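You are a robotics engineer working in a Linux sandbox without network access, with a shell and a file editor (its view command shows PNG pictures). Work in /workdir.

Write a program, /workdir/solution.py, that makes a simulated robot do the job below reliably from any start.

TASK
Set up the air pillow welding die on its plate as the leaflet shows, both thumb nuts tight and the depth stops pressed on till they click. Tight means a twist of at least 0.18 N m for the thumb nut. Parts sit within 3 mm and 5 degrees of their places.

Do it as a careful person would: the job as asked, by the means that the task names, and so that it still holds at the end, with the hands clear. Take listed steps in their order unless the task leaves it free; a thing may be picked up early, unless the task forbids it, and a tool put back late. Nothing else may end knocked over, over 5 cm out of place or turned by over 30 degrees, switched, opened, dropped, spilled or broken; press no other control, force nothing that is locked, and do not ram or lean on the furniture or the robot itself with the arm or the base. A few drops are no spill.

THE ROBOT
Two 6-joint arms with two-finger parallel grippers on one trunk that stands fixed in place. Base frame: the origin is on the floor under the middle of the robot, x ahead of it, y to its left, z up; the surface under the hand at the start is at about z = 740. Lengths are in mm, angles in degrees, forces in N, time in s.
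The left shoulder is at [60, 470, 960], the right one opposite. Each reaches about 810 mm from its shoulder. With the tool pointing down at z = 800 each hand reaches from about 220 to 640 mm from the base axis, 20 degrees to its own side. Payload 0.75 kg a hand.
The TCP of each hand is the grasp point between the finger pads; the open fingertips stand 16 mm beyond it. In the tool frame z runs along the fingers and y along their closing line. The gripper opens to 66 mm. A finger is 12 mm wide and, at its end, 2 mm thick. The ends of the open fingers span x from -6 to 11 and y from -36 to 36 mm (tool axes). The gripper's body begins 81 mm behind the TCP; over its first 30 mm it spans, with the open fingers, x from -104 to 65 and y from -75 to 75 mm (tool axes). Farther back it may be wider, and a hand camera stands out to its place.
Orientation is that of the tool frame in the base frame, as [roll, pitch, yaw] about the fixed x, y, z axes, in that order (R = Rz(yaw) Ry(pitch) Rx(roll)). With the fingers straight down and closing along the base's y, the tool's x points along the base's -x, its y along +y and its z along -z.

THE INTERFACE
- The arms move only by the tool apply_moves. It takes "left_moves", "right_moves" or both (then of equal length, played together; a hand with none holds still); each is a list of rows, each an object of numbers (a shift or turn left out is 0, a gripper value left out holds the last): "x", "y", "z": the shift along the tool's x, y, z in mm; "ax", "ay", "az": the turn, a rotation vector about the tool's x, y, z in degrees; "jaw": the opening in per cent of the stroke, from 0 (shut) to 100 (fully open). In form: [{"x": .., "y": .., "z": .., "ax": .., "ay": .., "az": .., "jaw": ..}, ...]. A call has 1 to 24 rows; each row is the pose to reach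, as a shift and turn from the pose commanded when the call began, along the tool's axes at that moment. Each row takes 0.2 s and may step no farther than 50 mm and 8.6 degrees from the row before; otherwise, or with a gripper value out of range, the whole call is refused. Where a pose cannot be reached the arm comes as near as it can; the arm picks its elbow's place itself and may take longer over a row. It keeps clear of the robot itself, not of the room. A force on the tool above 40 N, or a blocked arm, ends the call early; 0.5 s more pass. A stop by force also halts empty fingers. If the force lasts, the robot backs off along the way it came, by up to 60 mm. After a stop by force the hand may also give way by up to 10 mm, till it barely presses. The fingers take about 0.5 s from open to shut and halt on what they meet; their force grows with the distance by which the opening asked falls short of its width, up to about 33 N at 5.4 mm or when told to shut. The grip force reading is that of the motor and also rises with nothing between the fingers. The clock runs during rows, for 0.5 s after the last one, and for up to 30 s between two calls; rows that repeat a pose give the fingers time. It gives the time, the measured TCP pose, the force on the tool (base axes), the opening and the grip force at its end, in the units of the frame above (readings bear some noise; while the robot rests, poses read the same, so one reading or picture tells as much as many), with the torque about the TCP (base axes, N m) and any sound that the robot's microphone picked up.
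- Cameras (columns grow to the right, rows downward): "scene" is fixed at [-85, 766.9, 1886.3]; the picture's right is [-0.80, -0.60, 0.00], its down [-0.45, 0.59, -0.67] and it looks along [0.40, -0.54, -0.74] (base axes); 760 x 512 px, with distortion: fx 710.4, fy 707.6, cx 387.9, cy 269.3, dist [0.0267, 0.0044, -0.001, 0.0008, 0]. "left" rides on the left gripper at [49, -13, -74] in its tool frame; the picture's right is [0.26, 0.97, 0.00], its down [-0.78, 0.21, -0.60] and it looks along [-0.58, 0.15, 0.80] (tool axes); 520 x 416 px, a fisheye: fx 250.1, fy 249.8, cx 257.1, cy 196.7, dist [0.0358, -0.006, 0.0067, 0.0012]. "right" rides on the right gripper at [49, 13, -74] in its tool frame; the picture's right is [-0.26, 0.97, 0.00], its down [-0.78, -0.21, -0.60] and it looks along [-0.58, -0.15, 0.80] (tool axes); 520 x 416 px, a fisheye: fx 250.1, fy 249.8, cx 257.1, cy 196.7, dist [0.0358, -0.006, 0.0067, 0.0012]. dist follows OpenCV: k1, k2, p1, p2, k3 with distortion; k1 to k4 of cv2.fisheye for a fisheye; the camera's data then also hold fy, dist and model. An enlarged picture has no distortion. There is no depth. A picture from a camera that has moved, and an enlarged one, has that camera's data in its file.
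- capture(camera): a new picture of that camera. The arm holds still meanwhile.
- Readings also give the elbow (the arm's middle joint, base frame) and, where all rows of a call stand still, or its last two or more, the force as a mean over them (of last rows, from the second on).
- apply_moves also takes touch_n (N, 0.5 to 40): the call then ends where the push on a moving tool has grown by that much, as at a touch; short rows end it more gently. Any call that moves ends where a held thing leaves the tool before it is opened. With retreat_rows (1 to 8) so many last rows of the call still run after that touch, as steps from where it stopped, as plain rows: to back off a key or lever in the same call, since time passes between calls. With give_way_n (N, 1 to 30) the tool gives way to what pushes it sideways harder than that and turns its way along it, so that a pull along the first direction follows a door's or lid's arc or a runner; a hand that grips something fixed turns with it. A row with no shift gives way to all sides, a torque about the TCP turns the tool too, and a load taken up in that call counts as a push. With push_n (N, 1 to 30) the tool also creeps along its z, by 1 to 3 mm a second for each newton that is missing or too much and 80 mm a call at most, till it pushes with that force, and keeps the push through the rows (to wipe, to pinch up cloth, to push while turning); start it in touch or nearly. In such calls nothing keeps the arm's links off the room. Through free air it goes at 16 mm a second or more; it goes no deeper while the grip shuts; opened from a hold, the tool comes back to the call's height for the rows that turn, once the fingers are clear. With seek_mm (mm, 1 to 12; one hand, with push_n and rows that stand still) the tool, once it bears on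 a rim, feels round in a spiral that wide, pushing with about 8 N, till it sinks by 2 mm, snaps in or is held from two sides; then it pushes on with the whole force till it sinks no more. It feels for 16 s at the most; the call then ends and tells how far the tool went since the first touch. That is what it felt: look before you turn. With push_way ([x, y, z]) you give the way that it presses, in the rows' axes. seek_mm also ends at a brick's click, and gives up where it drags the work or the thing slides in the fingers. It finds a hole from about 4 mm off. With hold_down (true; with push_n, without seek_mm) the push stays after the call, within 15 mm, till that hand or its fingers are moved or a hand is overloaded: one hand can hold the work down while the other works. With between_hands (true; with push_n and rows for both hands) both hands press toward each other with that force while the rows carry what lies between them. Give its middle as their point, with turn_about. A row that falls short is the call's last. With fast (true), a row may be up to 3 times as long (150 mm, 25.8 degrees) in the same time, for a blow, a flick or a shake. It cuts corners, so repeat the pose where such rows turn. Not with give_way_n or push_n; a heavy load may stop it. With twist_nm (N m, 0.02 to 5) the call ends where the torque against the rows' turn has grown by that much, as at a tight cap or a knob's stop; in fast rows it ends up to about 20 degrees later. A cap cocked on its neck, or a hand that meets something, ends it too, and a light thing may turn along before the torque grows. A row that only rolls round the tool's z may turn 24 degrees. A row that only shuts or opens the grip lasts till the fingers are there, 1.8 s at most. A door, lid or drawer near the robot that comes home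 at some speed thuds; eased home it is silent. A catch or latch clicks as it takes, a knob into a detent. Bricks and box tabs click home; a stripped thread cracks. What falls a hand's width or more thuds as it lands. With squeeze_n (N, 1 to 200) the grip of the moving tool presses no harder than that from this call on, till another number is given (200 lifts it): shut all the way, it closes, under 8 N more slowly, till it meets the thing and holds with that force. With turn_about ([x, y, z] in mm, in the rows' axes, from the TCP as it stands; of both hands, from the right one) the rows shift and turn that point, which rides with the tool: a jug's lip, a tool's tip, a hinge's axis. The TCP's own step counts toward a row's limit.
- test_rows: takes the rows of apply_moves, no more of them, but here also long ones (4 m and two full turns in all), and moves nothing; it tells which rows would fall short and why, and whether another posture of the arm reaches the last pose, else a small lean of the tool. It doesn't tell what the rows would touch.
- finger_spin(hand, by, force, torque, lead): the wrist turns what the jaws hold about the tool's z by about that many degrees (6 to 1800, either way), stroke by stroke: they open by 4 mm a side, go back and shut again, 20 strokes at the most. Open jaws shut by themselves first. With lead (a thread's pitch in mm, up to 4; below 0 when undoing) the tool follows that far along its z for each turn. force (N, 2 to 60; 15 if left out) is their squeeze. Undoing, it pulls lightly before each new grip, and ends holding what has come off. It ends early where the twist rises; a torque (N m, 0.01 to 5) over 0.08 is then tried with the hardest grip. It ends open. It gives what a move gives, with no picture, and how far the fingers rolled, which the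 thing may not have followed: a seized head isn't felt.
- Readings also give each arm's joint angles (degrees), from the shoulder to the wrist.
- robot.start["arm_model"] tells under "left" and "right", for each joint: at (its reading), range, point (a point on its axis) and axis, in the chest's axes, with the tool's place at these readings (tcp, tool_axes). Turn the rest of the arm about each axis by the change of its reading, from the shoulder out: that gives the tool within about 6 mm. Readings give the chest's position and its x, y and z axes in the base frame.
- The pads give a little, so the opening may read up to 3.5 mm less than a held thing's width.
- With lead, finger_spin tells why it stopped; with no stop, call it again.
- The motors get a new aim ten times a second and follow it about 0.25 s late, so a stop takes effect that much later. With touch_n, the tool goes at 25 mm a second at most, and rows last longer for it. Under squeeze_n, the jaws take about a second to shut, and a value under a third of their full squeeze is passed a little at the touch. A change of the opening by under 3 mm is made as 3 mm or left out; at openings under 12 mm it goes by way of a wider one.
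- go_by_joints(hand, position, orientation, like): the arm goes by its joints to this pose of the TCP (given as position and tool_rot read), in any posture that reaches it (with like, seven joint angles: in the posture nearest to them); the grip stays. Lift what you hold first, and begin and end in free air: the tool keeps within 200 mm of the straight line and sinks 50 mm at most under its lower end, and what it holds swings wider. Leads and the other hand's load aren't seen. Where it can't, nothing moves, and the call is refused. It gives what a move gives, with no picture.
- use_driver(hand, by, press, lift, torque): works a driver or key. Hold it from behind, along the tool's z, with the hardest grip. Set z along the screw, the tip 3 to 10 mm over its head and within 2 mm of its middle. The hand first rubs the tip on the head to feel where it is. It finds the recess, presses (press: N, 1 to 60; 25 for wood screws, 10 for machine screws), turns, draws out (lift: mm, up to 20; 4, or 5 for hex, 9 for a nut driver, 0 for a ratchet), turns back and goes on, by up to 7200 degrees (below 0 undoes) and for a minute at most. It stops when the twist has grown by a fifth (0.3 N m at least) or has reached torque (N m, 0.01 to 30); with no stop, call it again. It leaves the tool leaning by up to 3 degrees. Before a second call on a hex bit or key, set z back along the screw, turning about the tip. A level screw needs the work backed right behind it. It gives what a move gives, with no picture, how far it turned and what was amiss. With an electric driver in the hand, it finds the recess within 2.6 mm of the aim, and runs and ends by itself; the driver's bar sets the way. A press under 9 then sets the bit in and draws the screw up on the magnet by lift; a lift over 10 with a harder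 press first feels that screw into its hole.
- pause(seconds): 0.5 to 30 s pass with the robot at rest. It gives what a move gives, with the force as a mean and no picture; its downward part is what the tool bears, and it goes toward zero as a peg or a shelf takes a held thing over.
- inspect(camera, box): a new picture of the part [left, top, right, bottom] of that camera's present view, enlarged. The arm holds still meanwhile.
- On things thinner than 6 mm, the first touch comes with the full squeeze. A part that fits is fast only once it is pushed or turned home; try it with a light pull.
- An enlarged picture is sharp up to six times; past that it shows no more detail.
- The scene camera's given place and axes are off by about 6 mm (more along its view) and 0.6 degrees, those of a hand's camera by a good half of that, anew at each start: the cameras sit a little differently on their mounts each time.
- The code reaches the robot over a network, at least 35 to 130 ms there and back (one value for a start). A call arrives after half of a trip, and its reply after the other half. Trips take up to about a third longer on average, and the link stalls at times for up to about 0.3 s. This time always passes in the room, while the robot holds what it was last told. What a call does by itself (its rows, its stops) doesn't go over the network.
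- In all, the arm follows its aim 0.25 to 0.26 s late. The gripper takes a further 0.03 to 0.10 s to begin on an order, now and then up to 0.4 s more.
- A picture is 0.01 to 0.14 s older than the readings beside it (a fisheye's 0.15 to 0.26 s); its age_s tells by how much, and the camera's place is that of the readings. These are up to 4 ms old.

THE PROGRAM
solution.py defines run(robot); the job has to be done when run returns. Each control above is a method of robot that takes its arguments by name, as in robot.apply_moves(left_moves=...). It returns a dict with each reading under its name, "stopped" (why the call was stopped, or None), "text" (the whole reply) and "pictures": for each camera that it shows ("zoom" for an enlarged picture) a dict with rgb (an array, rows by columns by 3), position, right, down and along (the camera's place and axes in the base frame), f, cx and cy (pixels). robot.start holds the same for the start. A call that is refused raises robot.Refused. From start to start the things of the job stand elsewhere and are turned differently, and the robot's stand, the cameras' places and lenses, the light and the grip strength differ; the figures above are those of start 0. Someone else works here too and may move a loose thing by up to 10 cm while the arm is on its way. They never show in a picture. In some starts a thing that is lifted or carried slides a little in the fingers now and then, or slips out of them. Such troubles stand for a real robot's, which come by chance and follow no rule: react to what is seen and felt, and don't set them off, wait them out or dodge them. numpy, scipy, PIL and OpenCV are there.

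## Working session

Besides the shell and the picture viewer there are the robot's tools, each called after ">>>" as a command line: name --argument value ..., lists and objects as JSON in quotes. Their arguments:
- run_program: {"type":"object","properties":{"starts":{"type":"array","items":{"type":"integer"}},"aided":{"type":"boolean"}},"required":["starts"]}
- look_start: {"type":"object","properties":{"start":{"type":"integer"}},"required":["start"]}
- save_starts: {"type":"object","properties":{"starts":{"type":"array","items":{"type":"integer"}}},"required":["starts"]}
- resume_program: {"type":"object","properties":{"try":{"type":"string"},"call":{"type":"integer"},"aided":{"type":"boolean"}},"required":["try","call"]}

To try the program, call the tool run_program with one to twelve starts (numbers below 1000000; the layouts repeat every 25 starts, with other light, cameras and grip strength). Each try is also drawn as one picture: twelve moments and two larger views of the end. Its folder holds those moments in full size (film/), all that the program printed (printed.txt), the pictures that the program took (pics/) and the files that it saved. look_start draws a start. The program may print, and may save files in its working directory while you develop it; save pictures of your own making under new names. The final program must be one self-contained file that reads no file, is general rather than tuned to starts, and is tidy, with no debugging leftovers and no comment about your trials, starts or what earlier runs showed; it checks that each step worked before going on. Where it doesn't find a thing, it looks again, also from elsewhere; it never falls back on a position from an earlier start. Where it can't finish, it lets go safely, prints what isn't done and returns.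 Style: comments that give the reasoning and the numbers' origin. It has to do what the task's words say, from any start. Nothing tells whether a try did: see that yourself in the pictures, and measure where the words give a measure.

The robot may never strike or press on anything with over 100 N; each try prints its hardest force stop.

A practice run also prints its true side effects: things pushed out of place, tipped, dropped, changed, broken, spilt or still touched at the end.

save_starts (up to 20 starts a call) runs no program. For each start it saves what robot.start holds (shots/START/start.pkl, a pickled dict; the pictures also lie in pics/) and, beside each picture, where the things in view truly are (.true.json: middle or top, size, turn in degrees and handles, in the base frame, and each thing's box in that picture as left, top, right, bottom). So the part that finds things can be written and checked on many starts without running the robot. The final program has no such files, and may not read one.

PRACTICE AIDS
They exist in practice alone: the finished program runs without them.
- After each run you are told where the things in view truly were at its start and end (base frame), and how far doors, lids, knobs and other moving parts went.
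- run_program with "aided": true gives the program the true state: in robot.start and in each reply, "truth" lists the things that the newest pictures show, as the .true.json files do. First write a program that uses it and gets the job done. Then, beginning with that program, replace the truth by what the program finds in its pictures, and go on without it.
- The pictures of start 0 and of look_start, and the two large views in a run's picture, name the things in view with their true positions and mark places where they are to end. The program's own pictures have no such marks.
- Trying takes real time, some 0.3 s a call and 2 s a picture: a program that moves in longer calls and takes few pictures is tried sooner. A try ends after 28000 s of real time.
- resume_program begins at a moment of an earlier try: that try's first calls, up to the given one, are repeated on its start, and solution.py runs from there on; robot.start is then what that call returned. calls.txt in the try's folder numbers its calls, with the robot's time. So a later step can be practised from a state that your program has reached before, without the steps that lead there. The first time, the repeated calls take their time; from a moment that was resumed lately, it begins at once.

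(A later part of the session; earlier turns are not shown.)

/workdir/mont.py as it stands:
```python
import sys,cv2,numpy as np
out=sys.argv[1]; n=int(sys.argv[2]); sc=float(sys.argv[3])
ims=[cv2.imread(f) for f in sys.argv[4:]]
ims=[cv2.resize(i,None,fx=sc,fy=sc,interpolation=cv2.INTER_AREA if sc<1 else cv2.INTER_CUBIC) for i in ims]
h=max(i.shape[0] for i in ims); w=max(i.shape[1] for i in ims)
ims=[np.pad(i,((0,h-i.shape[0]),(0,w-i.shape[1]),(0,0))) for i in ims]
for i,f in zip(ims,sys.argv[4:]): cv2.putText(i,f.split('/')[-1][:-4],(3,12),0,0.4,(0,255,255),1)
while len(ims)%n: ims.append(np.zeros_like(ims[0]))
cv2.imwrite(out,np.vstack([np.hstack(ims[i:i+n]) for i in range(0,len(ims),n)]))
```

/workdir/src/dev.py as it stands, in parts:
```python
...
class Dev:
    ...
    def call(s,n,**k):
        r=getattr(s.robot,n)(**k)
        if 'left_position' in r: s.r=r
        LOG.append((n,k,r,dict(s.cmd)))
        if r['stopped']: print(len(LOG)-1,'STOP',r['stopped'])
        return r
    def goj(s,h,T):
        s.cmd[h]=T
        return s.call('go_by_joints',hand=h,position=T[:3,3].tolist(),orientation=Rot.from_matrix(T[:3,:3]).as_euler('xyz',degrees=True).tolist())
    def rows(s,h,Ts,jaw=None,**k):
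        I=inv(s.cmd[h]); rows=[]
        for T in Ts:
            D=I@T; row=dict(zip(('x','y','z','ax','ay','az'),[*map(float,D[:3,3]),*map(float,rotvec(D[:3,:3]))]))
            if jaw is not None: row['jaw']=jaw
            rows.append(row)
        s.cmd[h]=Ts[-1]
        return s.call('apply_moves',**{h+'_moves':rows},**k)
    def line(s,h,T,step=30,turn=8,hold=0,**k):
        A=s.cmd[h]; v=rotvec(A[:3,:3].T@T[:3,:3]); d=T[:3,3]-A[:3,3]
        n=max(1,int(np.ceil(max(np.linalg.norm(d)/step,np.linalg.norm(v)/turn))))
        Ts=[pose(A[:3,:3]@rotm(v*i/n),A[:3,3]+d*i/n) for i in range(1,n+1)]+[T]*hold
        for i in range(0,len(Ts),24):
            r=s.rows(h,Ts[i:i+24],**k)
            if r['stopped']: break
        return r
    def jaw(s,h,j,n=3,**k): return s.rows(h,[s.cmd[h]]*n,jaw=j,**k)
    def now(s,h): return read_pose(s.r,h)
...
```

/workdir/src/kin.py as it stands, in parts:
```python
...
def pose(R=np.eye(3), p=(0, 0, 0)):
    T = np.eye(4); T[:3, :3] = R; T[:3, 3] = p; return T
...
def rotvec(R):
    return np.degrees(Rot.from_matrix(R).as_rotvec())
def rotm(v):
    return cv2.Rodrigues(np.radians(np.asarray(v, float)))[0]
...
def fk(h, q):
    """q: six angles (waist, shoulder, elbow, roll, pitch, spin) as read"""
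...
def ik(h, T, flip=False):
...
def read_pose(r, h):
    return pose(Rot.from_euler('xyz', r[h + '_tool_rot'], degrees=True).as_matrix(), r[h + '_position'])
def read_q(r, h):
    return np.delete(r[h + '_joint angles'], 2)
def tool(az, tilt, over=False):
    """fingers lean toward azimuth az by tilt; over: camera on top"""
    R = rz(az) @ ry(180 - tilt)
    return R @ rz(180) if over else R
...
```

View /workdir/pics/a.png

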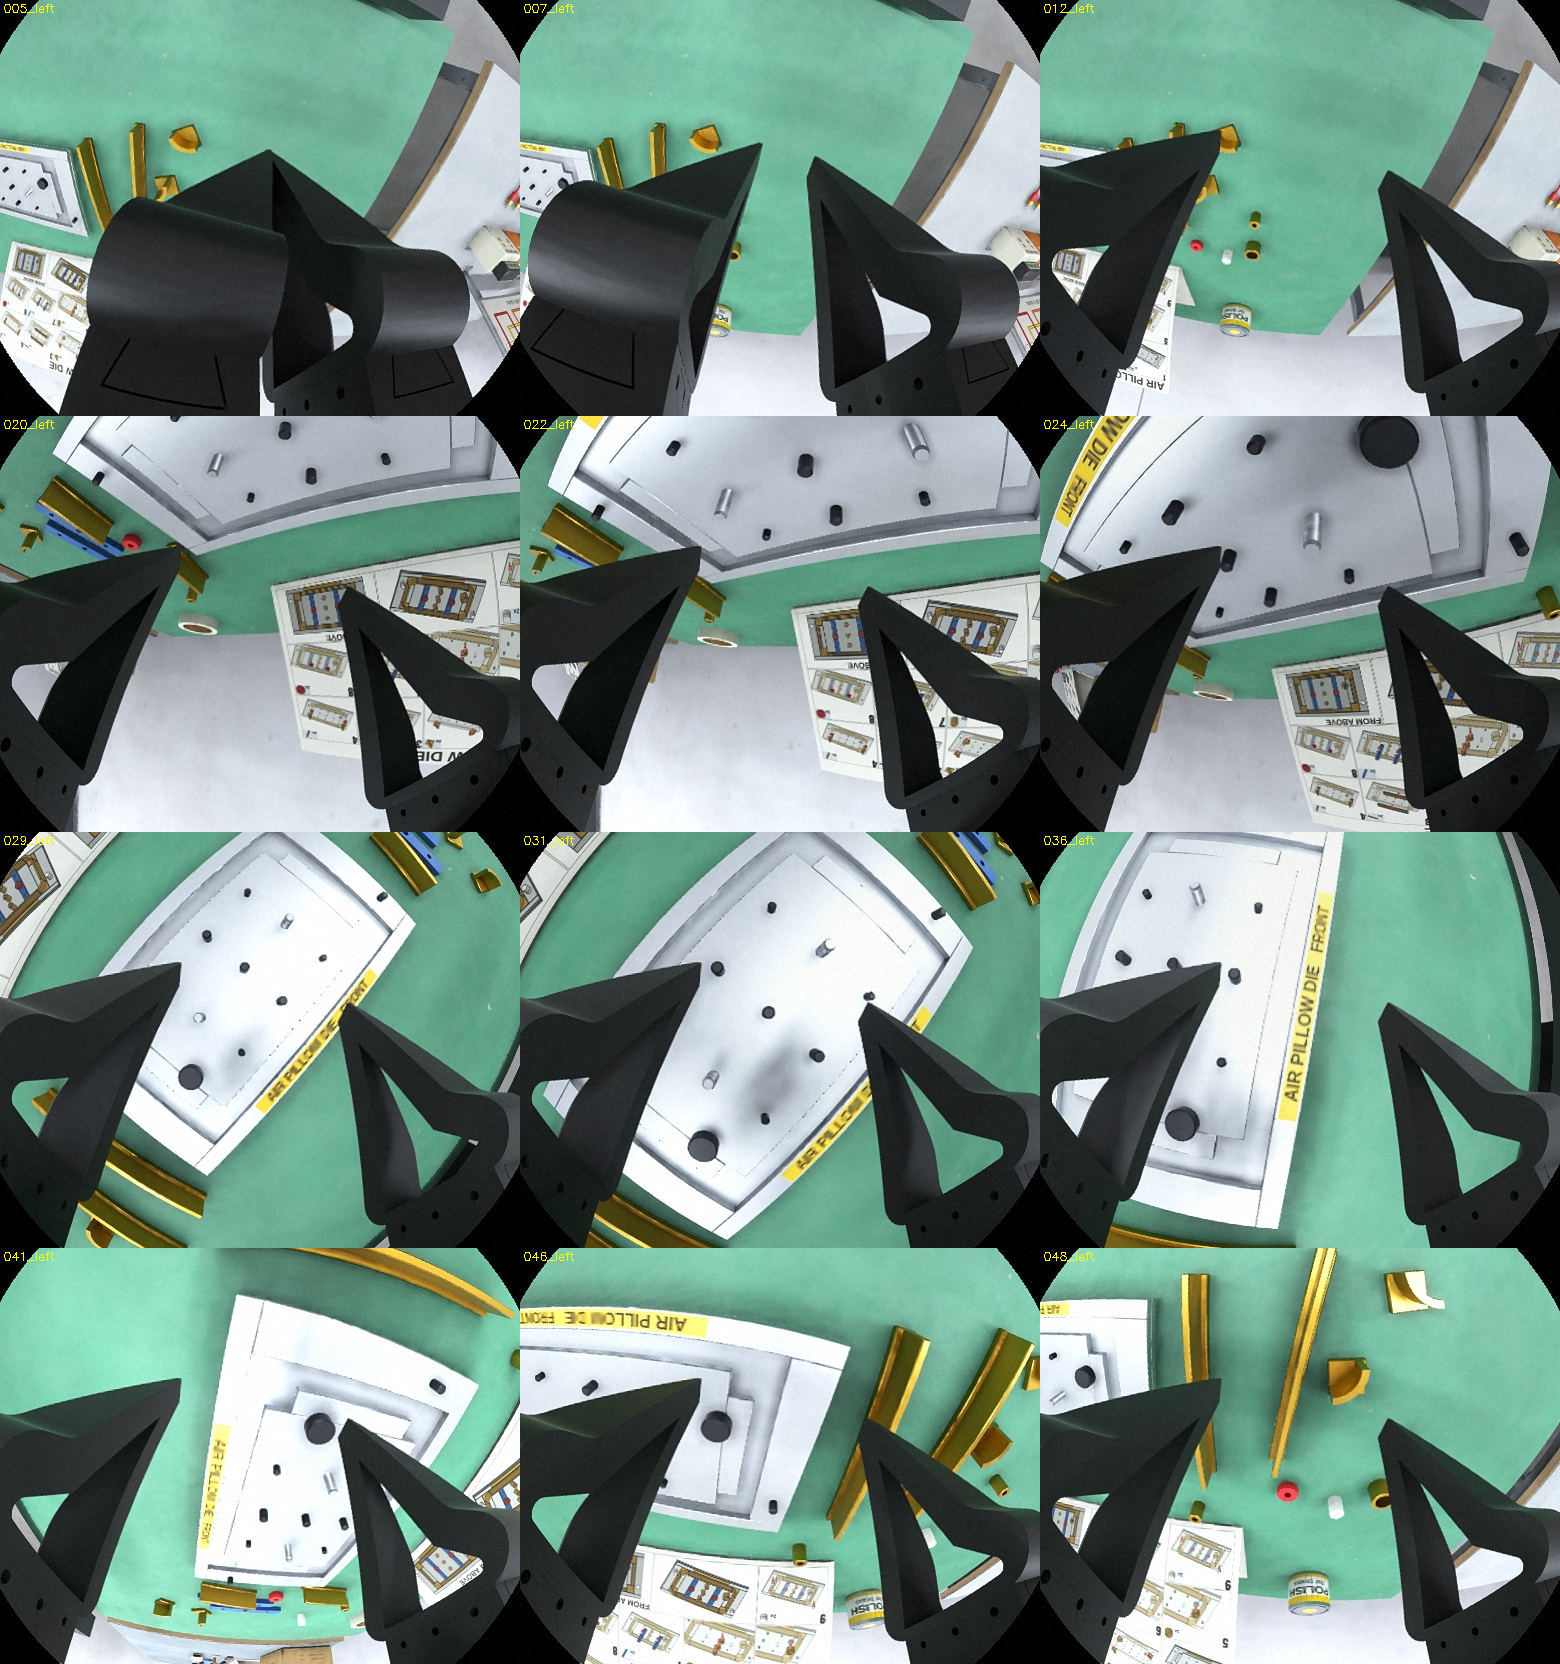

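View /workdir/pics/b.png

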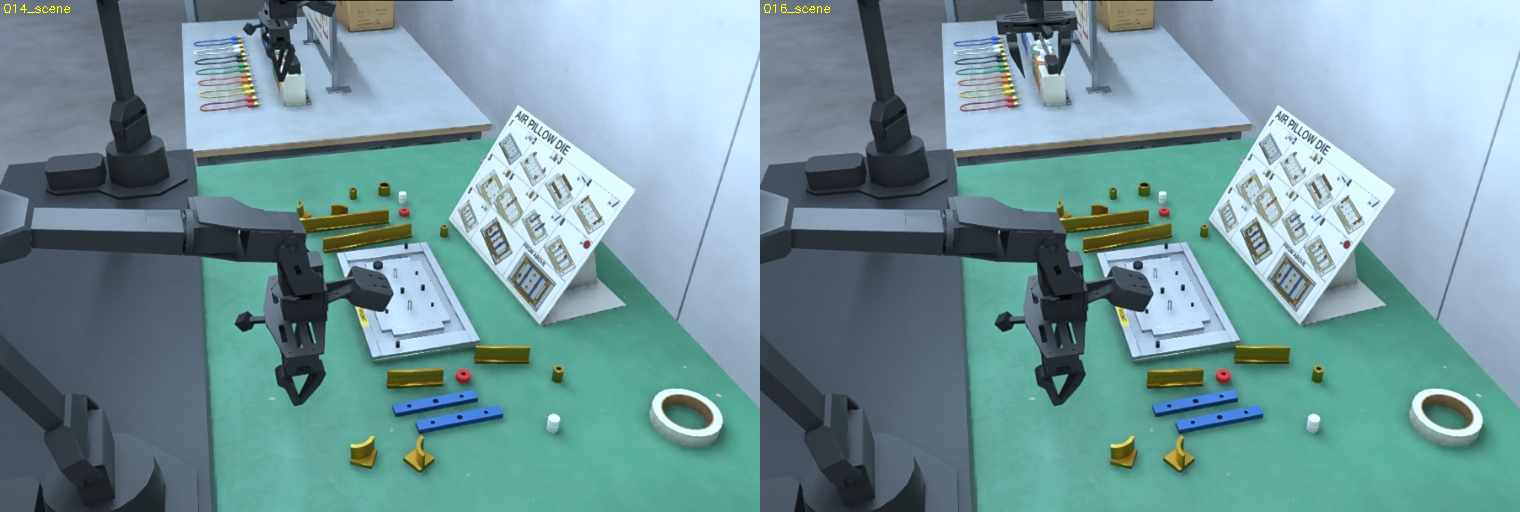

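```bash
cd /workdir; cat > exp.py <<'E'
def proj(c,P):
    P=np.atleast_2d(P)-c['position']
    x=P@c['right']/(P@c['along']); y=P@c['down']/(P@c['along'])
    return np.stack([c['cx']+c['f']*x,c['cy']+c['f']*y],1)
def exp(d):
    d.goj('right',pose(tool(0,0),[200,-700,1000]))
    h='left'
    c=d.robot.start['pictures']['scene']
    p=np.array([430,280,900.]); v=p+[0,0,60]-c['position']; v/=np.linalg.norm(v); print(v)
    z=np.array([0,0,-1.]); z-=v*(z@v); z/=np.linalg.norm(z)
    for R in (np.stack([np.cross(-v,z),-v,z],1),np.stack([v,np.cross(z,v),z],1)):
        T=pose(R,p); print(ik(h,T))
        d.goj(h,T); d.call('pause',seconds=1)
        u,w=proj(c,p-z*60)[0]
        d.call('inspect',camera='scene',box=[int(u-150),int(w-100),int(u+150),int(w+100)])
    T0=pose(tool(-60,35,1),[555,0,880])
    d.goj(h,pose(T0[:3,:3],[500,50,950])); d.line(h,T0,hold=2)
    q=ik(h,T0); q0=q.copy()
    sc=np.array([.5,1,1,.5,.5,.5])
    for st,n in ((-.25,16),(.25,24),(-.25,24),(.1,40)):
        for i in range(n):
            q=q+st*sc; d.rows(h,[fk(h,q)])
        for i in range(3): d.call('pause',seconds=1)
    for st in (-4,4,-4,4):
        q=q+st*sc; d.line(h,fk(h,q))
        for i in range(4): d.call('pause',seconds=0.5)
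        d.call('pause',seconds=5)
    # plate: hook the shut fingers behind the island and pull
    d.goj(h,pose(tool(-45,0),[430,200,900])); d.jaw(h,0)
    d.line(h,pose(tool(-45,0),[490,122,830]),hold=2); d.call('capture',camera=h)
    r=d.line(h,pose(tool(-45,0),[490,122,755]),step=4,touch_n=10); print(r['text'][:400]);d.call('capture',camera=h)
    d.call('pause',seconds=1)
    d.cmd[h]=d.now(h)
    T=d.cmd[h].copy(); T[0,3]-=50
    r=d.line(h,T,step=3); print(r['text'][:400]);d.call('capture',camera=h)
    d.call('pause',seconds=1)
    d.cmd[h]=d.now(h); T=d.cmd[h].copy(); T[2,3]+=80; d.line(h,T)
E
cat src/kin.py src/dev.py exp.py > solution.py
```

```text
(no output)
```

>>> run_program --starts '[11]' --aided true

```text
start 11: the program ran to its end; ended at 174 s after 160 calls; force stops 0; side effects: none; picture: runs/006_start11/film.png
truly, at the start (base frame, mm): die plate middle [555.0, 0.0, 759.0], turned -90.0 degrees; corner rule middle [485.0, 366.0, 757.0], turned -74.0 degrees; corner rule middle [557.0, 344.0, 757.0], turned -3.0 degrees; corner rule middle [398.0, -353.0, 757.0], turned -100.0 degrees; corner rule middle [498.0, -429.0, 757.0], turned 102.0 degrees; long rule middle [557.0, 218.0, 757.0], turned -1.0 degrees; short rule middle [504.0, -207.0, 757.0], turned 0.0 degrees; clamp bar middle [448.0, -261.0, 745.0], turned -81.0 degrees; long rule middle [503.0, 296.0, 757.0], turned 2.0 degrees; short rule middle [664.0, -235.0, 757.0], turned 15.0 degrees; clamp bar middle [512.0, -335.0, 745.0], turned -86.0 degrees; valve ring middle [565.0, 413.0, 753.0], turned -74.0 degrees; quilting button middle [382.0, 389.0, 753.0], turned -68.0 degrees; quilting button middle [748.0, 224.0, 753.0], turned -109.0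 degrees; quilting button middle [634.0, -303.0, 753.0], turned -115.0 degrees; thumb nut middle [765.0, 302.0, 747.0], turned -92.0 degrees
truly, at the end (base frame, mm): die plate middle [546.0, 3.0, 759.0], turned -87.0 degrees; corner rule middle [485.0, 366.0, 757.0], turned -74.0 degrees; corner rule middle [557.0, 344.0, 757.0], turned -3.0 degrees; corner rule middle [398.0, -353.0, 757.0], turned -100.0 degrees; corner rule middle [498.0, -429.0, 757.0], turned 102.0 degrees; long rule middle [557.0, 218.0, 757.0], turned -1.0 degrees; short rule middle [504.0, -207.0, 757.0], turned 0.0 degrees; clamp bar middle [448.0, -261.0, 745.0], turned -81.0 degrees; long rule middle [503.0, 296.0, 757.0], turned 2.0 degrees; short rule middle [664.0, -235.0, 757.0], turned 15.0 degrees; clamp bar middle [512.0, -335.0, 745.0], turned -86.0 degrees; valve ring middle [565.0, 413.0, 753.0], turned -74.0 degrees; quilting button middle [382.0, 389.0, 753.0], turned -68.0 degrees; quilting button middle [748.0, 224.0, 753.0], turned -109.0 degrees; quilting button middle [634.0, -303.0, 753.0], turned -115.0 degrees; thumb nut middle [765.0, 302.0, 747.0], turned -92.0 degrees
[ 0.22910019 -0.91005328 -0.34542168]
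[ 33.5874288   26.48705046  85.95890437 -13.54132908  82.98581886
  51.20740058]
[ 33.5874288   26.48705046  85.95890437 -13.54132908  82.98581886
 141.20740058]
154 STOP stopped in row 18 (left hand): the force on the tool changed by as much as was asked; the commanded pose now lies on the row's line, as far along as the tool got
time_s: 165.7
left_position: [489.8, 124.8, 765.6]
left_tool_rot: [-179.9, -0.6, 134.9]
left_wrist_force: [8.2, -6.6, 1.3]
left_moment: [0.19, 0.09, 0.01]
left_width: 0.0
left_finger_force: 25.9
left_joint angles: [38.8, 54.5, 0.0, 59.3, 0.1, 66.9, -6.4]
left_elbow: [277.1, 296.3, 1086.1]
right_position: [199.0, -698.2, 995.2]
right_tool_rot: [179.1, -0.6, -179.9]
right_wrist_force: [1.5, 0.7, -0.
time_s: 171.3
left_position: [465.7, 132.9, 771.7]
left_tool_rot: [179.2, 2.2, 136.3]
left_wrist_force: [23.6, -12.5, 0.1]
left_moment: [0.06, 0.06, -0.14]
left_width: 0.0
left_finger_force: 25.5
left_joint angles: [40.0, 46.9, 0.0, 73.1, -0.8, 57.8, -3.4]
left_elbow: [258.9, 303.0, 1121.2]
right_position: [199.0, -698.2, 995.2]
right_tool_rot: [179.1, -0.6, -179.9]
right_wrist_force: [-0.5, -0.4,
```

```bash
cd /workdir; python3 -c "import matplotlib; print(matplotlib.__version__)"; python3 - <<'E'
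import sys; sys.path.insert(0,'src')
from kin import *
np.set_printoptions(suppress=True,linewidth=200)
L=pickle.load(open('runs/006_start11/log.pkl','rb'))
h='left'
for i,(n,k,r,c) in enumerate(L):
    if 'left_position' in r and 8<i<150:
        T=read_pose(r,h); 
        if i>124 or i%2==0: print(i,n[:1],r['time_s'],np.round(ik(h,c[h])[:3],2),np.round(ik(h,T)-ik(h,c[h]),2),np.round(read_q(r,h)-ik(h,c[h]),2)[:3])
E
R=runs/006_start11/pics; python3 mont.py pics/a.png 2 1 $R/*zoom.png
```

```text
10 a 13.2 [40.14 53.51 44.75] [-0.07  0.76  1.08  0.08 -0.17 -0.26] [-0.04  0.79  1.05]
12 a 14.8 [39.89 53.01 44.25] [ 0.17  1.36  0.99 -0.22 -0.19  0.19] [0.21 1.29 1.15]
14 a 16.6 [39.64 52.51 43.75] [ 0.38  1.84  0.72 -0.19  0.46  0.3 ] [0.36 1.79 0.75]
16 a 18.1 [39.39 52.01 43.25] [0.17 2.22 1.16 0.1  0.24 0.19] [0.21 2.19 1.25]
18 a 19.6 [39.14 51.51 42.75] [ 0.4   1.88  1.17 -0.14 -0.23  0.33] [0.36 1.89 1.05]
20 a 21.1 [38.89 51.01 42.25] [ 0.33  2.17  1.4  -0.07  0.06  0.09] [0.31 2.09 1.45]
22 a 22.7 [38.64 50.51 41.75] [ 0.27  2.43  0.8   0.05  0.37 -0.06] [0.26 2.39 0.85]
24 a 24.2 [38.39 50.01 41.25] [ 0.36  2.88  0.01 -0.33  0.8   0.25] [0.31 2.79 0.25]
26 p 26.6 [38.27 49.76 41.  ] [ 0.32  2.95 -0.22 -0.16  0.82  0.34] [ 0.33  3.04 -0.4 ]
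28 p 29.7 [38.27 49.76 41.  ] [ 0.3   2.86 -0.26 -0.23  0.82  0.4 ] [ 0.33  2.94 -0.4 ]
30 a 31.2 [38.52 50.26 41.5 ] [ 0.01  2.44 -0.86 -0.17  0.72 -0.01] [-0.02  2.34 -0.6 ]
32 a 32.8 [38.77 50.76 42.  ] [-0.22  1.85 -0.62 -0.3   0.78 -0.21] [-0.27  1.74 -0.4 ]
34 a 34.2 [39.02 51.26 42.5 ] [-0.43  1.21  0.11 -0.06  0.09 -0.37] [-0.42  1.14  0.2 ]
36 a 35.8 [39.27 51.76 43.  ] [-0.38  0.98 -0.15 -0.24  0.52  0.03] [-0.37  0.94  0.1 ]
38 a 37.4 [39.52 52.26 43.5 ] [-0.44  0.81  0.36 -0.04  0.09 -0.19] [-0.42  0.84  0.3 ]
40 a 38.9 [39.77 52.76 44.  ] [-0.34  0.53  0.47 -0.21 -0.09 -0.31] [-0.37  0.54  0.5 ]
42 a 40.4 [40.02 53.26 44.5 ] [-0.4   0.8   0.39  0.13  0.34 -0.16] [-0.32  0.74  0.5 ]
44 a 42.0 [40.27 53.76 45.  ] [-0.32  0.5   0.92 -0.13 -0.42 -0.37] [-0.37  0.54  0.8 ]
46 a 43.5 [40.52 54.26 45.5 ] [-0.29  0.32  0.67 -0.16 -0.42 -0.13] [-0.32  0.34  0.7 ]
48 a 45.0 [40.77 54.76 46.  ] [-0.28  0.69  0.13 -0.21  0.08 -0.01] [-0.27  0.64  0.2 ]
50 a 46.5 [41.02 55.26 46.5 ] [-0.32  0.35  0.73 -0.28 -0.34 -0.06] [-0.32  0.44  0.6 ]
52 a 48.0 [41.27 55.76 47.  ] [-0.34  0.48  0.36 -0.27 -0.1  -0.21] [-0.37  0.44  0.4 ]
54 p 51.1 [41.27 55.76 47.  ] [-0.31  0.47  0.67 -0.28 -0.19 -0.13] [-0.27  0.44  0.6 ]
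56 a 53.6 [41.14 55.51 46.75] [-0.16  0.89  0.71 -0.12 -0.13 -0.01] [-0.14  0.89  0.85]
58 a 55.1 [40.89 55.01 46.25] [0.1  1.37 1.08 0.14 0.29 0.01] [0.11 1.39 1.05]
60 a 56.6 [40.64 54.51 45.75] [ 0.3   1.89  1.23 -0.16 -0.04 -0.  ] [0.26 1.89 1.25]
62 a 58.1 [40.39 54.01 45.25] [ 0.29  2.38  0.73 -0.05  0.44 -0.05] [0.31 2.39 0.75]
64 a 59.6 [40.14 53.51 44.75] [ 0.54  2.1   1.14 -0.3   0.1   0.42] [0.46 2.09 1.15]
66 a 61.3 [39.89 53.01 44.25] [ 0.46  2.54  0.86 -0.13  0.42  0.34] [0.41 2.49 0.85]
68 a 62.8 [39.64 52.51 43.75] [0.44 2.47 0.69 0.05 0.16 0.32] [0.46 2.49 0.65]
70 a 64.4 [39.39 52.01 43.25] [ 0.47  2.64  0.33 -0.28  0.86  0.51] [0.51 2.59 0.55]
72 a 65.9 [39.14 51.51 42.75] [0.23 2.46 1.04 0.17 0.08 0.04] [0.26 2.49 0.95]
74 a 67.6 [38.89 51.01 42.25] [ 0.34  2.32  0.96 -0.13  0.21 -0.13] [0.41 2.29 1.15]
76 a 69.1 [38.64 50.51 41.75] [ 0.27  2.3   1.07 -0.04 -0.37  0.1 ] [0.26 2.29 1.05]
78 a 70.8 [38.39 50.01 41.25] [ 0.32  2.53  0.54 -0.15  0.35  0.18] [0.31 2.59 0.45]
80 p 73.2 [38.27 49.76 41.  ] [ 0.35  2.36  0.75 -0.21  0.54  0.47] [0.33 2.44 0.7 ]
82 p 76.3 [38.27 49.76 41.  ] [ 0.29  2.33  0.61 -0.11  0.52  0.33] [0.23 2.34 0.6 ]
84 a 77.8 [38.37 49.96 41.2 ] [ 0.18  2.03  0.78 -0.16  0.05  0.24] [0.13 2.04 0.8 ]
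86 a 79.3 [38.47 50.16 41.4 ] [ 0.04  1.71  0.75  0.06  0.03 -0.04] [0.03 1.74 0.6 ]
88 a 80.8 [38.57 50.36 41.6 ] [ 0.    1.61  0.15 -0.61  0.68  0.11] [-0.07  1.54  0.3 ]
90 a 82.3 [38.67 50.56 41.8 ] [-0.14  1.48 -0.17 -0.25  0.61 -0.14] [-0.17  1.34  0.1 ]
92 a 83.8 [38.77 50.76 42.  ] [-0.24  1.16 -0.12 -0.07  0.61 -0.31] [-0.27  1.14 -0.1 ]
94 a 85.5 [38.87 50.96 42.2 ] [-0.26  1.07 -0.52 -0.59  0.71  0.23] [-0.27  1.04 -0.5 ]
96 a 87.1 [38.97 51.16 42.4 ] [-0.32  1.11 -0.64 -0.46  0.64  0.32] [-0.37  1.14 -0.6 ]
98 a 88.6 [39.07 51.36 42.6 ] [-0.38  0.94 -0.4  -0.08  0.38  0.31] [-0.37  0.84 -0.3 ]
100 a 90.1 [39.17 51.56 42.8 ] [-0.39  0.77 -0.09 -0.18  0.39  0.06] [-0.37  0.74 -0.  ]
102 a 91.6 [39.27 51.76 43.  ] [-0.26  0.96 -0.24 -0.5   0.43  0.17] [-0.27  0.94 -0.1 ]
104 a 93.1 [39.37 51.96 43.2 ] [-0.38  0.83 -0.26 -0.02  0.64 -0.01] [-0.37  0.74 -0.1 ]
106 a 94.6 [39.47 52.16 43.4 ] [-0.41  0.59  0.04 -0.15  0.61 -0.14] [-0.37  0.64  0.1 ]
108 a 96.3 [39.57 52.36 43.6 ] [-0.34  0.61  0.41 -0.2   0.07  0.02] [-0.37  0.54  0.6 ]
110 a 97.8 [39.67 52.56 43.8 ] [-0.35  0.51  0.38 -0.16  0.08 -0.  ] [-0.37  0.44  0.5 ]
112 a 99.3 [39.77 52.76 44.  ] [-0.4   0.7   0.37 -0.15  0.65 -0.12] [-0.37  0.74  0.4 ]
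114 a 100.8 [39.87 52.96 44.2 ] [-0.31  1.04 -0.21 -0.5   0.87  0.31] [-0.27  1.04 -0.2 ]
116 a 102.4 [39.97 53.16 44.4 ] [-0.22  0.83 -0.32 -0.31  0.35  0.24] [-0.27  0.84 -0.3 ]
118 a 103.9 [40.07 53.36 44.6 ] [-0.32  1.08 -0.38 -0.24  1.03  0.16] [-0.37  1.04 -0.2 ]
120 a 105.5 [40.17 53.56 44.8 ] [-0.38  0.9  -0.26 -0.08  0.46  0.02] [-0.37  0.84 -0.1 ]
122 a 107.0 [40.27 53.76 45.  ] [-0.33  0.9  -0.19 -0.29  0.71  0.03] [-0.37  0.84 -0.1 ]
124 p 110.1 [40.27 53.76 45.  ] [-0.28  0.99 -0.32 -0.39  0.83  0.14] [-0.27  0.94 -0.1 ]
125 p 111.6 [40.27 53.76 45.  ] [-0.26  1.01 -0.35 -0.4   0.82  0.17] [-0.27  0.94 -0.1 ]
126 a 112.8 [38.27 49.76 41.  ] [ 0.17  2.83 -0.13 -0.24  1.04  0.33] [ 0.13  2.84 -0.1 ]
127 p 113.8 [38.27 49.76 41.  ] [ 0.13  2.86 -0.6  -0.12  1.08  0.19] [ 0.13  2.84 -0.5 ]
128 p 114.9 [38.27 49.76 41.  ] [ 0.12  2.91 -0.79 -0.14  1.22  0.22] [ 0.13  2.84 -0.6 ]
129 p 115.9 [38.27 49.76 41.  ] [ 0.13  2.79 -0.63 -0.2   1.04  0.27] [ 0.13  2.74 -0.6 ]
130 p 116.9 [38.27 49.76 41.  ] [ 0.12  2.8  -0.77 -0.14  1.2   0.17] [ 0.13  2.74 -0.7 ]
131 p 122.5 [38.27 49.76 41.  ] [ 0.1   2.58 -0.7  -0.2   0.98  0.26] [ 0.03  2.64 -0.8 ]
132 a 123.6 [40.27 53.76 45.  ] [-0.07  1.05 -1.39 -0.79  0.84  0.53] [-0.07  1.04 -1.3 ]
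133 p 124.7 [40.27 53.76 45.  ] [-0.04  1.08 -1.39 -0.86  0.9   0.59] [-0.07  1.04 -1.2 ]
134 p 125.7 [40.27 53.76 45.  ] [-0.07  1.05 -1.22 -0.69  0.81  0.42] [-0.07  1.04 -1.2 ]
135 p 126.8 [40.27 53.76 45.  ] [-0.03  1.08 -1.24 -0.84  0.86  0.63] [-0.07  1.04 -1.2 ]
136 p 127.8 [40.27 53.76 45.  ] [-0.04  1.08 -1.17 -0.7   0.83  0.53] [-0.07  1.04 -1.1 ]
137 p 133.4 [40.27 53.76 45.  ] [-0.03  1.19 -1.08 -0.66  0.87  0.47] [ 0.03  1.14 -1.  ]
138 a 134.5 [38.27 49.76 41.  ] [ 0.38  3.59 -1.8  -0.58  1.8   1.03] [ 0.33  3.54 -1.7 ]
139 p 135.6 [38.27 49.76 41.  ] [ 0.35  3.55 -1.89 -0.55  1.82  0.95] [ 0.33  3.54 -1.9 ]
140 p 136.6 [38.27 49.76 41.  ] [ 0.35  3.6  -2.09 -0.58  1.97  0.99] [ 0.33  3.54 -1.9 ]
141 p 137.7 [38.27 49.76 41.  ] [ 0.33  3.56 -2.12 -0.56  1.93  0.91] [ 0.33  3.54 -2.  ]
142 p 138.8 [38.27 49.76 41.  ] [ 0.33  3.58 -2.26 -0.57  2.05  0.93] [ 0.33  3.44 -2.  ]
143 p 144.3 [38.27 49.76 41.  ] [ 0.3   3.33 -2.07 -0.53  1.78  0.86] [ 0.33  3.34 -2.2 ]
144 a 145.4 [40.27 53.76 45.  ] [-0.2   1.65 -2.26 -0.62  1.18  0.18] [-0.17  1.64 -2.1 ]
145 p 146.5 [40.27 53.76 45.  ] [-0.2   1.71 -2.18 -0.6   1.16  0.24] [-0.17  1.64 -2.1 ]
146 p 147.5 [40.27 53.76 45.  ] [-0.19  1.78 -2.28 -0.62  1.29  0.34] [-0.17  1.74 -2.1 ]
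147 p 148.6 [40.27 53.76 45.  ] [-0.18  1.78 -2.18 -0.6   1.2   0.32] [-0.17  1.74 -2.  ]
148 p 149.6 [40.27 53.76 45.  ] [-0.16  1.84 -2.25 -0.68  1.29  0.39] [-0.17  1.74 -2.  ]
149 p 155.2 [40.27 53.76 45.  ] [-0.13  1.84 -1.95 -0.57  1.12  0.29] [-0.17  1.84 -1.9 ]Traceback (most recent call last):
  File "<string>", line 1, in <module>
    import matplotlib; print(matplotlib.__version__)
    ^^^^^^^^^^^^^^^^^
ModuleNotFoundError: No module named 'matplotlib'
```

View /workdir/pics/a.png

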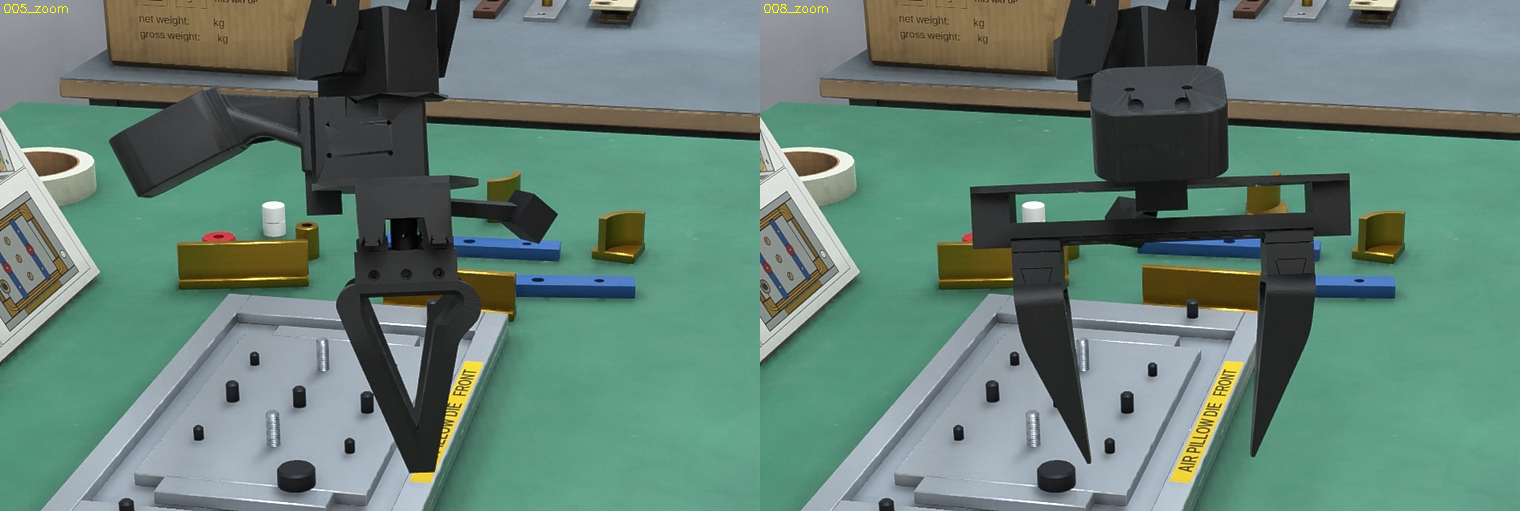

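```bash
cd /workdir; python3 - <<'E'
import sys; sys.path.insert(0,'src')
from kin import *
np.set_printoptions(suppress=True,linewidth=200)
L=pickle.load(open('runs/006_start11/log.pkl','rb'))
h='left'
for i,(n,k,r,c) in enumerate(L):
    if 'left_position' in r and (56<i<80 or 124<i<150 and n[0]=='a'):
        T=read_pose(r,h); 
        print(i,np.round(T[:3,3]-c[h][:3,3],1),np.round(rotvec(T[:3,:3]@c[h][:3,:3].T),2),np.round(read_q(r,h)-ik(h,c[h]),2),r['left_wrist_force'],np.round(list(k['left_moves'][-1].values()),2))
print(L[60][2]['text'][:200]); print(L[60][2].keys())
E
```

```text
57 [ -4.4   5.3 -20.2] [ 1.65  1.52 -0.01] [-0.02  1.14  1.   -0.26  0.13  0.07] [-6.6, 5.5, 0.2] [ 3.57 -2.16 -3.5   0.33  0.55  0.2 ]
58 [ -7.3   4.1 -23.7] [ 1.67  2.17 -0.14] [ 0.11  1.39  1.05  0.17  0.25 -0.11] [-3.3, 2.1, -1.4] [ 3.57 -2.19 -3.5   0.34  0.55  0.2 ]
59 [ -7.8   2.8 -26.9] [ 1.67  2.1  -0.31] [ 0.23  1.64  1.1   0.29 -0.02 -0.18] [2.3, -2.7, -3.2] [ 3.57 -2.21 -3.49  0.34  0.55  0.2 ]
60 [ -8.5   3.4 -30.6] [ 2.13  2.22 -0.32] [ 0.26  1.89  1.25 -0.08 -0.1  -0.16] [7.2, -8.0, -3.6] [ 3.57 -2.24 -3.48  0.34  0.55  0.2 ]
61 [ -9.6   4.1 -34.3] [ 2.26  2.86 -0.1 ] [0.18 2.14 1.3  0.14 0.13 0.07] [0.1, -1.0, -4.0] [ 3.57 -2.26 -3.48  0.34  0.54  0.2 ]
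62 [ -8.9   2.9 -33.9] [ 2.34  2.65 -0.45] [ 0.31  2.39  0.75 -0.03  0.45 -0.11] [-2.1, 1.0, -4.7] [ 3.58 -2.29 -3.47  0.35  0.54  0.2 ]
63 [ -9.4   2.3 -35. ] [ 2.48  2.7  -0.41] [ 0.43  2.34  0.9  -0.11  0.38  0.02] [4.8, -4.5, -4.6] [ 3.58 -2.31 -3.47  0.35  0.54  0.2 ]
64 [-10.1   1.  -33.2] [ 2.27  2.55 -0.27] [ 0.46  2.09  1.15 -0.18  0.1   0.14] [4.6, -4.7, -3.9] [ 3.58 -2.34 -3.46  0.35  0.54  0.2 ]
65 [-10.5   2.4 -37.8] [ 2.44  3.12 -0.21] [ 0.38  2.34  1.4  -0.06  0.13  0.27] [-0.2, -0.8, -4.8] [ 3.58 -2.36 -3.46  0.35  0.54  0.2 ]
66 [ -9.9   1.3 -37.1] [ 2.44  3.   -0.31] [ 0.41  2.49  0.85 -0.13  0.35  0.29] [6.3, -5.5, -5.0] [ 3.58 -2.39 -3.45  0.36  0.54  0.2 ]
67 [ -9.7   0.8 -37.3] [ 2.44  3.09 -0.22] [ 0.43  2.64  0.7  -0.11  0.48  0.42] [-0.7, 0.5, -5.5] [ 3.58 -2.41 -3.45  0.36  0.54  0.2 ]
68 [ -8.4  -0.2 -34.8] [ 1.98  2.74 -0.22] [0.46 2.49 0.65 0.12 0.2  0.24] [6.3, -5.9, -3.0] [ 3.58 -2.44 -3.44  0.36  0.53  0.2 ]
69 [ -7.1  -1.2 -33. ] [ 1.9   2.33 -0.23] [ 0.48  2.44  0.4  -0.16  0.03  0.37] [7.4, -6.0, -2.7] [ 3.58 -2.46 -3.43  0.36  0.53  0.2 ]
70 [ -8.7   0.2 -36. ] [ 2.46  3.03 -0.31] [ 0.51  2.59  0.55 -0.23  0.65  0.39] [1.9, -3.0, -5.3] [ 3.58 -2.48 -3.43  0.37  0.53  0.2 ]
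71 [ -6.6   2.  -36. ] [2.16 2.99 0.08] [ 0.23  2.44  0.8  -0.01  0.38  0.52] [4.4, -3.2, -3.7] [ 3.58 -2.51 -3.42  0.37  0.53  0.2 ]
72 [ -6.8   1.4 -37.3] [ 2.12  2.9  -0.2 ] [0.26 2.49 0.95 0.12 0.1  0.04] [0.5, -0.1, -4.3] [ 3.58 -2.53 -3.41  0.37  0.53  0.2 ]
73 [ -5.7   0.4 -33.2] [ 1.87  2.35 -0.33] [ 0.28  2.24  0.9   0.14 -0.07 -0.23] [14.1, -12.1, -1.7] [ 3.58 -2.56 -3.41  0.37  0.53  0.2 ]
74 [ -6.8   0.4 -35.7] [ 2.34  2.55 -0.5 ] [ 0.41  2.29  1.15 -0.23  0.05 -0.11] [5.2, -3.6, -4.2] [ 3.58 -2.58 -3.4   0.38  0.53  0.2 ]
75 [ -6.4   0.7 -37.4] [ 2.42  2.84 -0.36] [ 0.33  2.54  0.8  -0.11  0.38  0.02] [-1.7, 0.3, -4.7] [ 3.58 -2.61 -3.4   0.38  0.52  0.2 ]
76 [ -4.7  -0.  -35.1] [ 1.88  2.37 -0.11] [ 0.26  2.29  1.05  0.02 -0.3   0.04] [11.2, -10.3, -2.6] [ 3.58 -2.63 -3.39  0.38  0.52  0.2 ]
77 [ -5.2  -0.1 -35.2] [ 2.16  2.93 -0.4 ] [0.28 2.64 0.3  0.04 0.73 0.07] [-1.9, 0.0, -5.3] [ 3.58 -2.65 -3.38  0.38  0.52  0.2 ]
78 [ -5.2  -0.6 -35.8] [ 2.17  2.67 -0.27] [ 0.31  2.59  0.45 -0.13  0.35  0.19] [1.8, -1.6, -4.0] [ 3.58 -2.68 -3.38  0.39  0.52  0.2 ]
79 [ -6.2  -0.6 -36.8] [ 2.2   3.04 -0.19] [ 0.33  2.44  0.7  -0.11  0.48  0.32] [3.4, -3.9, -4.5] [ 3.58 -2.7  -3.37  0.39  0.52  0.2 ]
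126 [ -3.9   0.5 -36.1] [ 2.35  2.94 -0.16] [ 0.13  2.84 -0.1  -0.11  1.08  0.22] [-0.7, 0.5, -5.3] [ 54.24 -36.09 -60.36   5.92   8.48   3.21]
132 [ 2.3  1.1 -4.7] [0.73 0.14 0.17] [-0.07  1.04 -1.3  -0.71  0.78  0.42] [2.3, -1.2, 2.8] [-59.98  44.9   47.7   -5.92  -8.48  -3.21]
138 [ -3.5  -2.6 -34.8] [ 2.23  2.97 -0.03] [ 0.33  3.54 -1.7  -0.51  1.78  0.92] [-2.2, 0.3, -5.1] [ 54.24 -36.09 -60.36   5.92   8.48   3.21]
144 [ 4.   1.  -6.3] [ 0.73  0.13 -0.03] [-0.17  1.64 -2.1  -0.61  1.08  0.12] [2.8, -0.9, 3.4] [-59.98  44.9   47.7   -5.92  -8.48  -3.21]
time_s: 56.6
left_position: [538.8, 2.5, 834.9]
left_tool_rot: [177.6, -30.4, -59.1]
left_wrist_force: [7.2, -8.0, -3.6]
left_moment: [0.06, 0.09, -0.03]
left_width: 65.9
left_finger_force: 0.1
left_j
dict_keys(['stopped', 'text', 'time_s', 'left_position', 'left_tool_rot', 'left_wrist_force', 'left_moment', 'left_width', 'left_finger_force', 'left_joint angles', 'left_elbow', 'right_position', 'right_tool_rot', 'right_wrist_force', 'right_moment', 'right_width', 'right_finger_force', 'right_joint angles', 'right_elbow', "left joints allow a turn about the tool's z of", 'chest position', 'chest axes', 'truth', 'pictures'])
```

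```bash
cd /workdir; python3 - <<'E'
import sys; sys.path.insert(0,'src')
from kin import *
np.set_printoptions(suppress=True,linewidth=200)
L=pickle.load(open('runs/006_start11/log.pkl','rb'))
h='left'
def sim(meas,pr,ar,rowr=None):
    out={}
    for i,(n,k,r,c) in enumerate(L[:150]):
        if n=='go_by_joints' and k['hand']==h: C=c[h].copy()
        elif n=='apply_moves':
            row=k['left_moves'][-1]; d=np.array([row[a] for a in 'xyz']); v=np.array([row[a] for a in ('ax','ay','az')])
            if rowr: d=np.round(d/rowr[0])*rowr[0]; v=np.round(v/rowr[1])*rowr[1]
            R=M[:3,:3] if meas else C[:3,:3]
            p=C[:3,3]+R@d; Rn=(rotm(R@v)@C[:3,:3]) if meas==2 else C[:3,:3]@rotm(v)
            if pr: p=np.round(p/pr)*pr
            if ar: Rn=Rot.from_euler('xyz',np.round(Rot.from_matrix(Rn).as_euler('xyz',degrees=True)/ar)*ar,degrees=True).as_matrix()
            C=pose(Rn,p)
        if 'left_position' in r:
            M=read_pose(r,h)
            if i>9:
                q=ik(h,C); out[i]=(read_q(r,h)-q) if q is not None else np.full(6,9.)
    return out
for meas in (0,1,2):
  for pr,ar,rr in ((0,0,None),(1,0,None),(0,.5,None),(1,.5,None),(1,1,None),(0.1,0.1,None),(0,0,(1,.1)),(0,0,(.1,.1))):
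    o=sim(meas,pr,ar,rr); a=np.array([o[i] for i in list(range(64,80))]); b=np.array([o[i] for i in list(range(100,122))])
    print(meas,pr,ar,rr,np.diff(a,axis=0).std(0).round(2),np.diff(b,axis=0).std(0).round(2),[o[i][2].round(1) for i in (24,52,78,122,126,132,138,144)])
E
```

```text
0 0 0 None [0.09 0.18 0.31 0.17 0.41 0.17] [0.07 0.16 0.21 0.21 0.4  0.13] [np.float64(0.2), np.float64(0.4), np.float64(0.4), np.float64(-0.1), np.float64(-0.1), np.float64(-1.3), np.float64(-1.7), np.float64(-2.1)]
0 1 0 None [0.09 0.19 0.31 0.18 0.41 0.18] [0.07 0.16 0.21 0.22 0.4  0.13] [np.float64(-2.6), np.float64(-1.7), np.float64(-2.4), np.float64(-7.8), np.float64(-8.5), np.float64(-9.0), np.float64(-10.1), np.float64(-9.8)]
0 0 0.5 None [0.09 0.19 0.32 0.18 0.41 0.17] [0.07 0.17 0.22 0.21 0.4  0.13] [np.float64(3.5), np.float64(0.5), np.float64(3.6), np.float64(-11.4), np.float64(-17.3), np.float64(-12.8), np.float64(-19.0), np.float64(-13.7)]
0 1 0.5 None [0.09 0.18 0.31 0.2  0.4  0.18] [0.07 0.17 0.22 0.21 0.4  0.13] [np.float64(0.7), np.float64(-1.4), np.float64(0.9), np.float64(-18.8), np.float64(-24.1), np.float64(-20.0), np.float64(-25.7), np.float64(-20.8)]
0 1 1 None [0.09 0.46 1.   0.56 1.13 0.57] [0.08 0.18 0.26 0.22 0.41 0.16] [np.float64(-8.2), np.float64(2.9), np.float64(-8.5), np.float64(-22.0), np.float64(-30.6), np.float64(-23.3), np.float64(-32.2), np.float64(-24.1)]
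0 0.1 0.1 None [0.09 0.18 0.31 0.19 0.4  0.2 ] [0.07 0.16 0.21 0.21 0.4  0.13] [np.float64(1.0), np.float64(0.6), np.float64(1.1), np.float64(-0.3), np.float64(-0.2), np.float64(-1.5), np.float64(-1.8), np.float64(-2.3)]
0 0 0 (1, 0.1) [0.09 0.22 0.37 0.17 0.43 0.17] [0.07 0.16 0.21 0.21 0.4  0.13] [np.float64(7.8), np.float64(-1.9), np.float64(8.2), np.float64(12.8), np.float64(17.9), np.float64(11.6), np.float64(16.2), np.float64(10.9)]
0 0 0 (0.1, 0.1) [0.09 0.19 0.31 0.17 0.41 0.18] [0.07 0.16 0.21 0.21 0.4  0.13] [np.float64(1.1), np.float64(-0.1), np.float64(1.6), np.float64(0.4), np.float64(0.1), np.float64(-0.8), np.float64(-1.5), np.float64(-1.6)]
1 0 0 None [0.09 0.19 0.32 0.17 0.41 0.17] [0.07 0.16 0.21 0.21 0.4  0.13] [np.float64(1.0), np.float64(-0.2), np.float64(3.9), np.float64(2.1), np.float64(3.5), np.float64(-0.4), np.float64(-0.0), np.float64(-3.0)]
1 1 0 None [0.09 0.28 0.54 0.19 0.48 0.21] [0.07 0.16 0.21 0.22 0.4  0.13] [np.float64(3.7), np.float64(2.1), np.float64(11.3), np.float64(2.3), np.float64(3.8), np.float64(-0.2), np.float64(0.6), np.float64(-2.8)]
1 0 0.5 None [0.09 0.2  0.32 0.18 0.42 0.17] [0.07 0.16 0.22 0.21 0.4  0.13] [np.float64(3.6), np.float64(0.1), np.float64(6.8), np.float64(-11.8), np.float64(-11.5), np.float64(-13.9), np.float64(-14.4), np.float64(-16.1)]
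1 1 0.5 None [0.09 0.28 0.53 0.21 0.47 0.22] [0.07 0.17 0.23 0.21 0.4  0.13] [np.float64(6.6), np.float64(2.4), np.float64(15.6), np.float64(-11.6), np.float64(-11.4), np.float64(-13.8), np.float64(-14.0), np.float64(-16.0)]
1 1 1 None [0.1  0.42 0.92 0.47 1.1  0.49] [0.07 0.17 0.22 0.22 0.4  0.14] [np.float64(-1.7), np.float64(7.8), np.float64(4.2), np.float64(-16.5), np.float64(-16.6), np.float64(-18.6), np.float64(-19.1), np.float64(-20.6)]
1 0.1 0.1 None [0.09 0.19 0.3  0.19 0.4  0.2 ] [0.07 0.16 0.22 0.21 0.4  0.13] [np.float64(1.4), np.float64(-0.2), np.float64(4.2), np.float64(1.8), np.float64(3.1), np.float64(-0.7), np.float64(-0.4), np.float64(-3.3)]
1 0 0 (1, 0.1) [0.09 0.25 0.44 0.17 0.44 0.17] [0.07 0.16 0.22 0.21 0.4  0.13] [np.float64(8.5), np.float64(-2.6), np.float64(12.6), np.float64(16.5), np.float64(9.0), np.float64(13.1), np.float64(23.6), np.float64(9.4)]
1 0 0 (0.1, 0.1) [0.09 0.19 0.31 0.17 0.41 0.18] [0.07 0.16 0.22 0.21 0.4  0.13] [np.float64(1.7), np.float64(-0.8), np.float64(5.1), np.float64(2.7), np.float64(4.4), np.float64(0.2), np.float64(0.7), np.float64(-2.5)]
2 0 0 None [0.09 0.19 0.32 0.17 0.42 0.18] [0.07 0.16 0.21 0.21 0.4  0.13] [np.float64(1.0), np.float64(-0.3), np.float64(3.9), np.float64(2.1), np.float64(3.6), np.float64(-0.4), np.float64(0.1), np.float64(-3.0)]
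2 1 0 None [0.09 0.28 0.54 0.19 0.48 0.22] [0.07 0.16 0.21 0.22 0.4  0.13] [np.float64(3.7), np.float64(2.1), np.float64(11.4), np.float64(2.3), np.float64(3.8), np.float64(-0.3), np.float64(0.7), np.float64(-2.9)]
2 0 0.5 None [0.09 0.2  0.32 0.18 0.42 0.17] [0.07 0.16 0.22 0.22 0.4  0.14] [np.float64(3.9), np.float64(-0.2), np.float64(7.2), np.float64(9.9), np.float64(19.0), np.float64(6.9), np.float64(13.2), np.float64(3.7)]
2 1 0.5 None [0.09 0.28 0.53 0.21 0.47 0.22] [0.07 0.17 0.23 0.22 0.41 0.14] [np.float64(7.0), np.float64(2.2), np.float64(16.2), np.float64(10.5), np.float64(20.4), np.float64(7.4), np.float64(15.0), np.float64(4.2)]
2 1 1 None [0.09 0.22 0.37 0.33 0.42 0.4 ] [0.07 0.16 0.21 0.24 0.4  0.17] [np.float64(-12.8), np.float64(7.8), np.float64(-8.4), np.float64(-24.6), np.float64(-25.0), np.float64(-26.6), np.float64(-27.4), np.float64(-28.4)]
2 0.1 0.1 None [0.09 0.18 0.29 0.18 0.42 0.2 ] [0.07 0.16 0.22 0.21 0.4  0.13] [np.float64(1.4), np.float64(-0.3), np.float64(4.0), np.float64(1.5), np.float64(2.9), np.float64(-1.0), np.float64(-0.6), np.float64(-3.6)]
2 0 0 (1, 0.1) [0.09 0.25 0.44 0.17 0.44 0.17] [0.07 0.16 0.21 0.21 0.4  0.13] [np.float64(8.5), np.float64(-2.6), np.float64(12.6), np.float64(16.5), np.float64(9.0), np.float64(13.1), np.float64(23.0), np.float64(9.4)]
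2 0 0 (0.1, 0.1) [0.09 0.19 0.31 0.17 0.41 0.18] [0.07 0.16 0.22 0.21 0.4  0.13] [np.float64(1.7), np.float64(-0.8), np.float64(5.1), np.float64(2.7), np.float64(4.3), np.float64(0.2), np.float64(0.7), np.float64(-2.5)]
```

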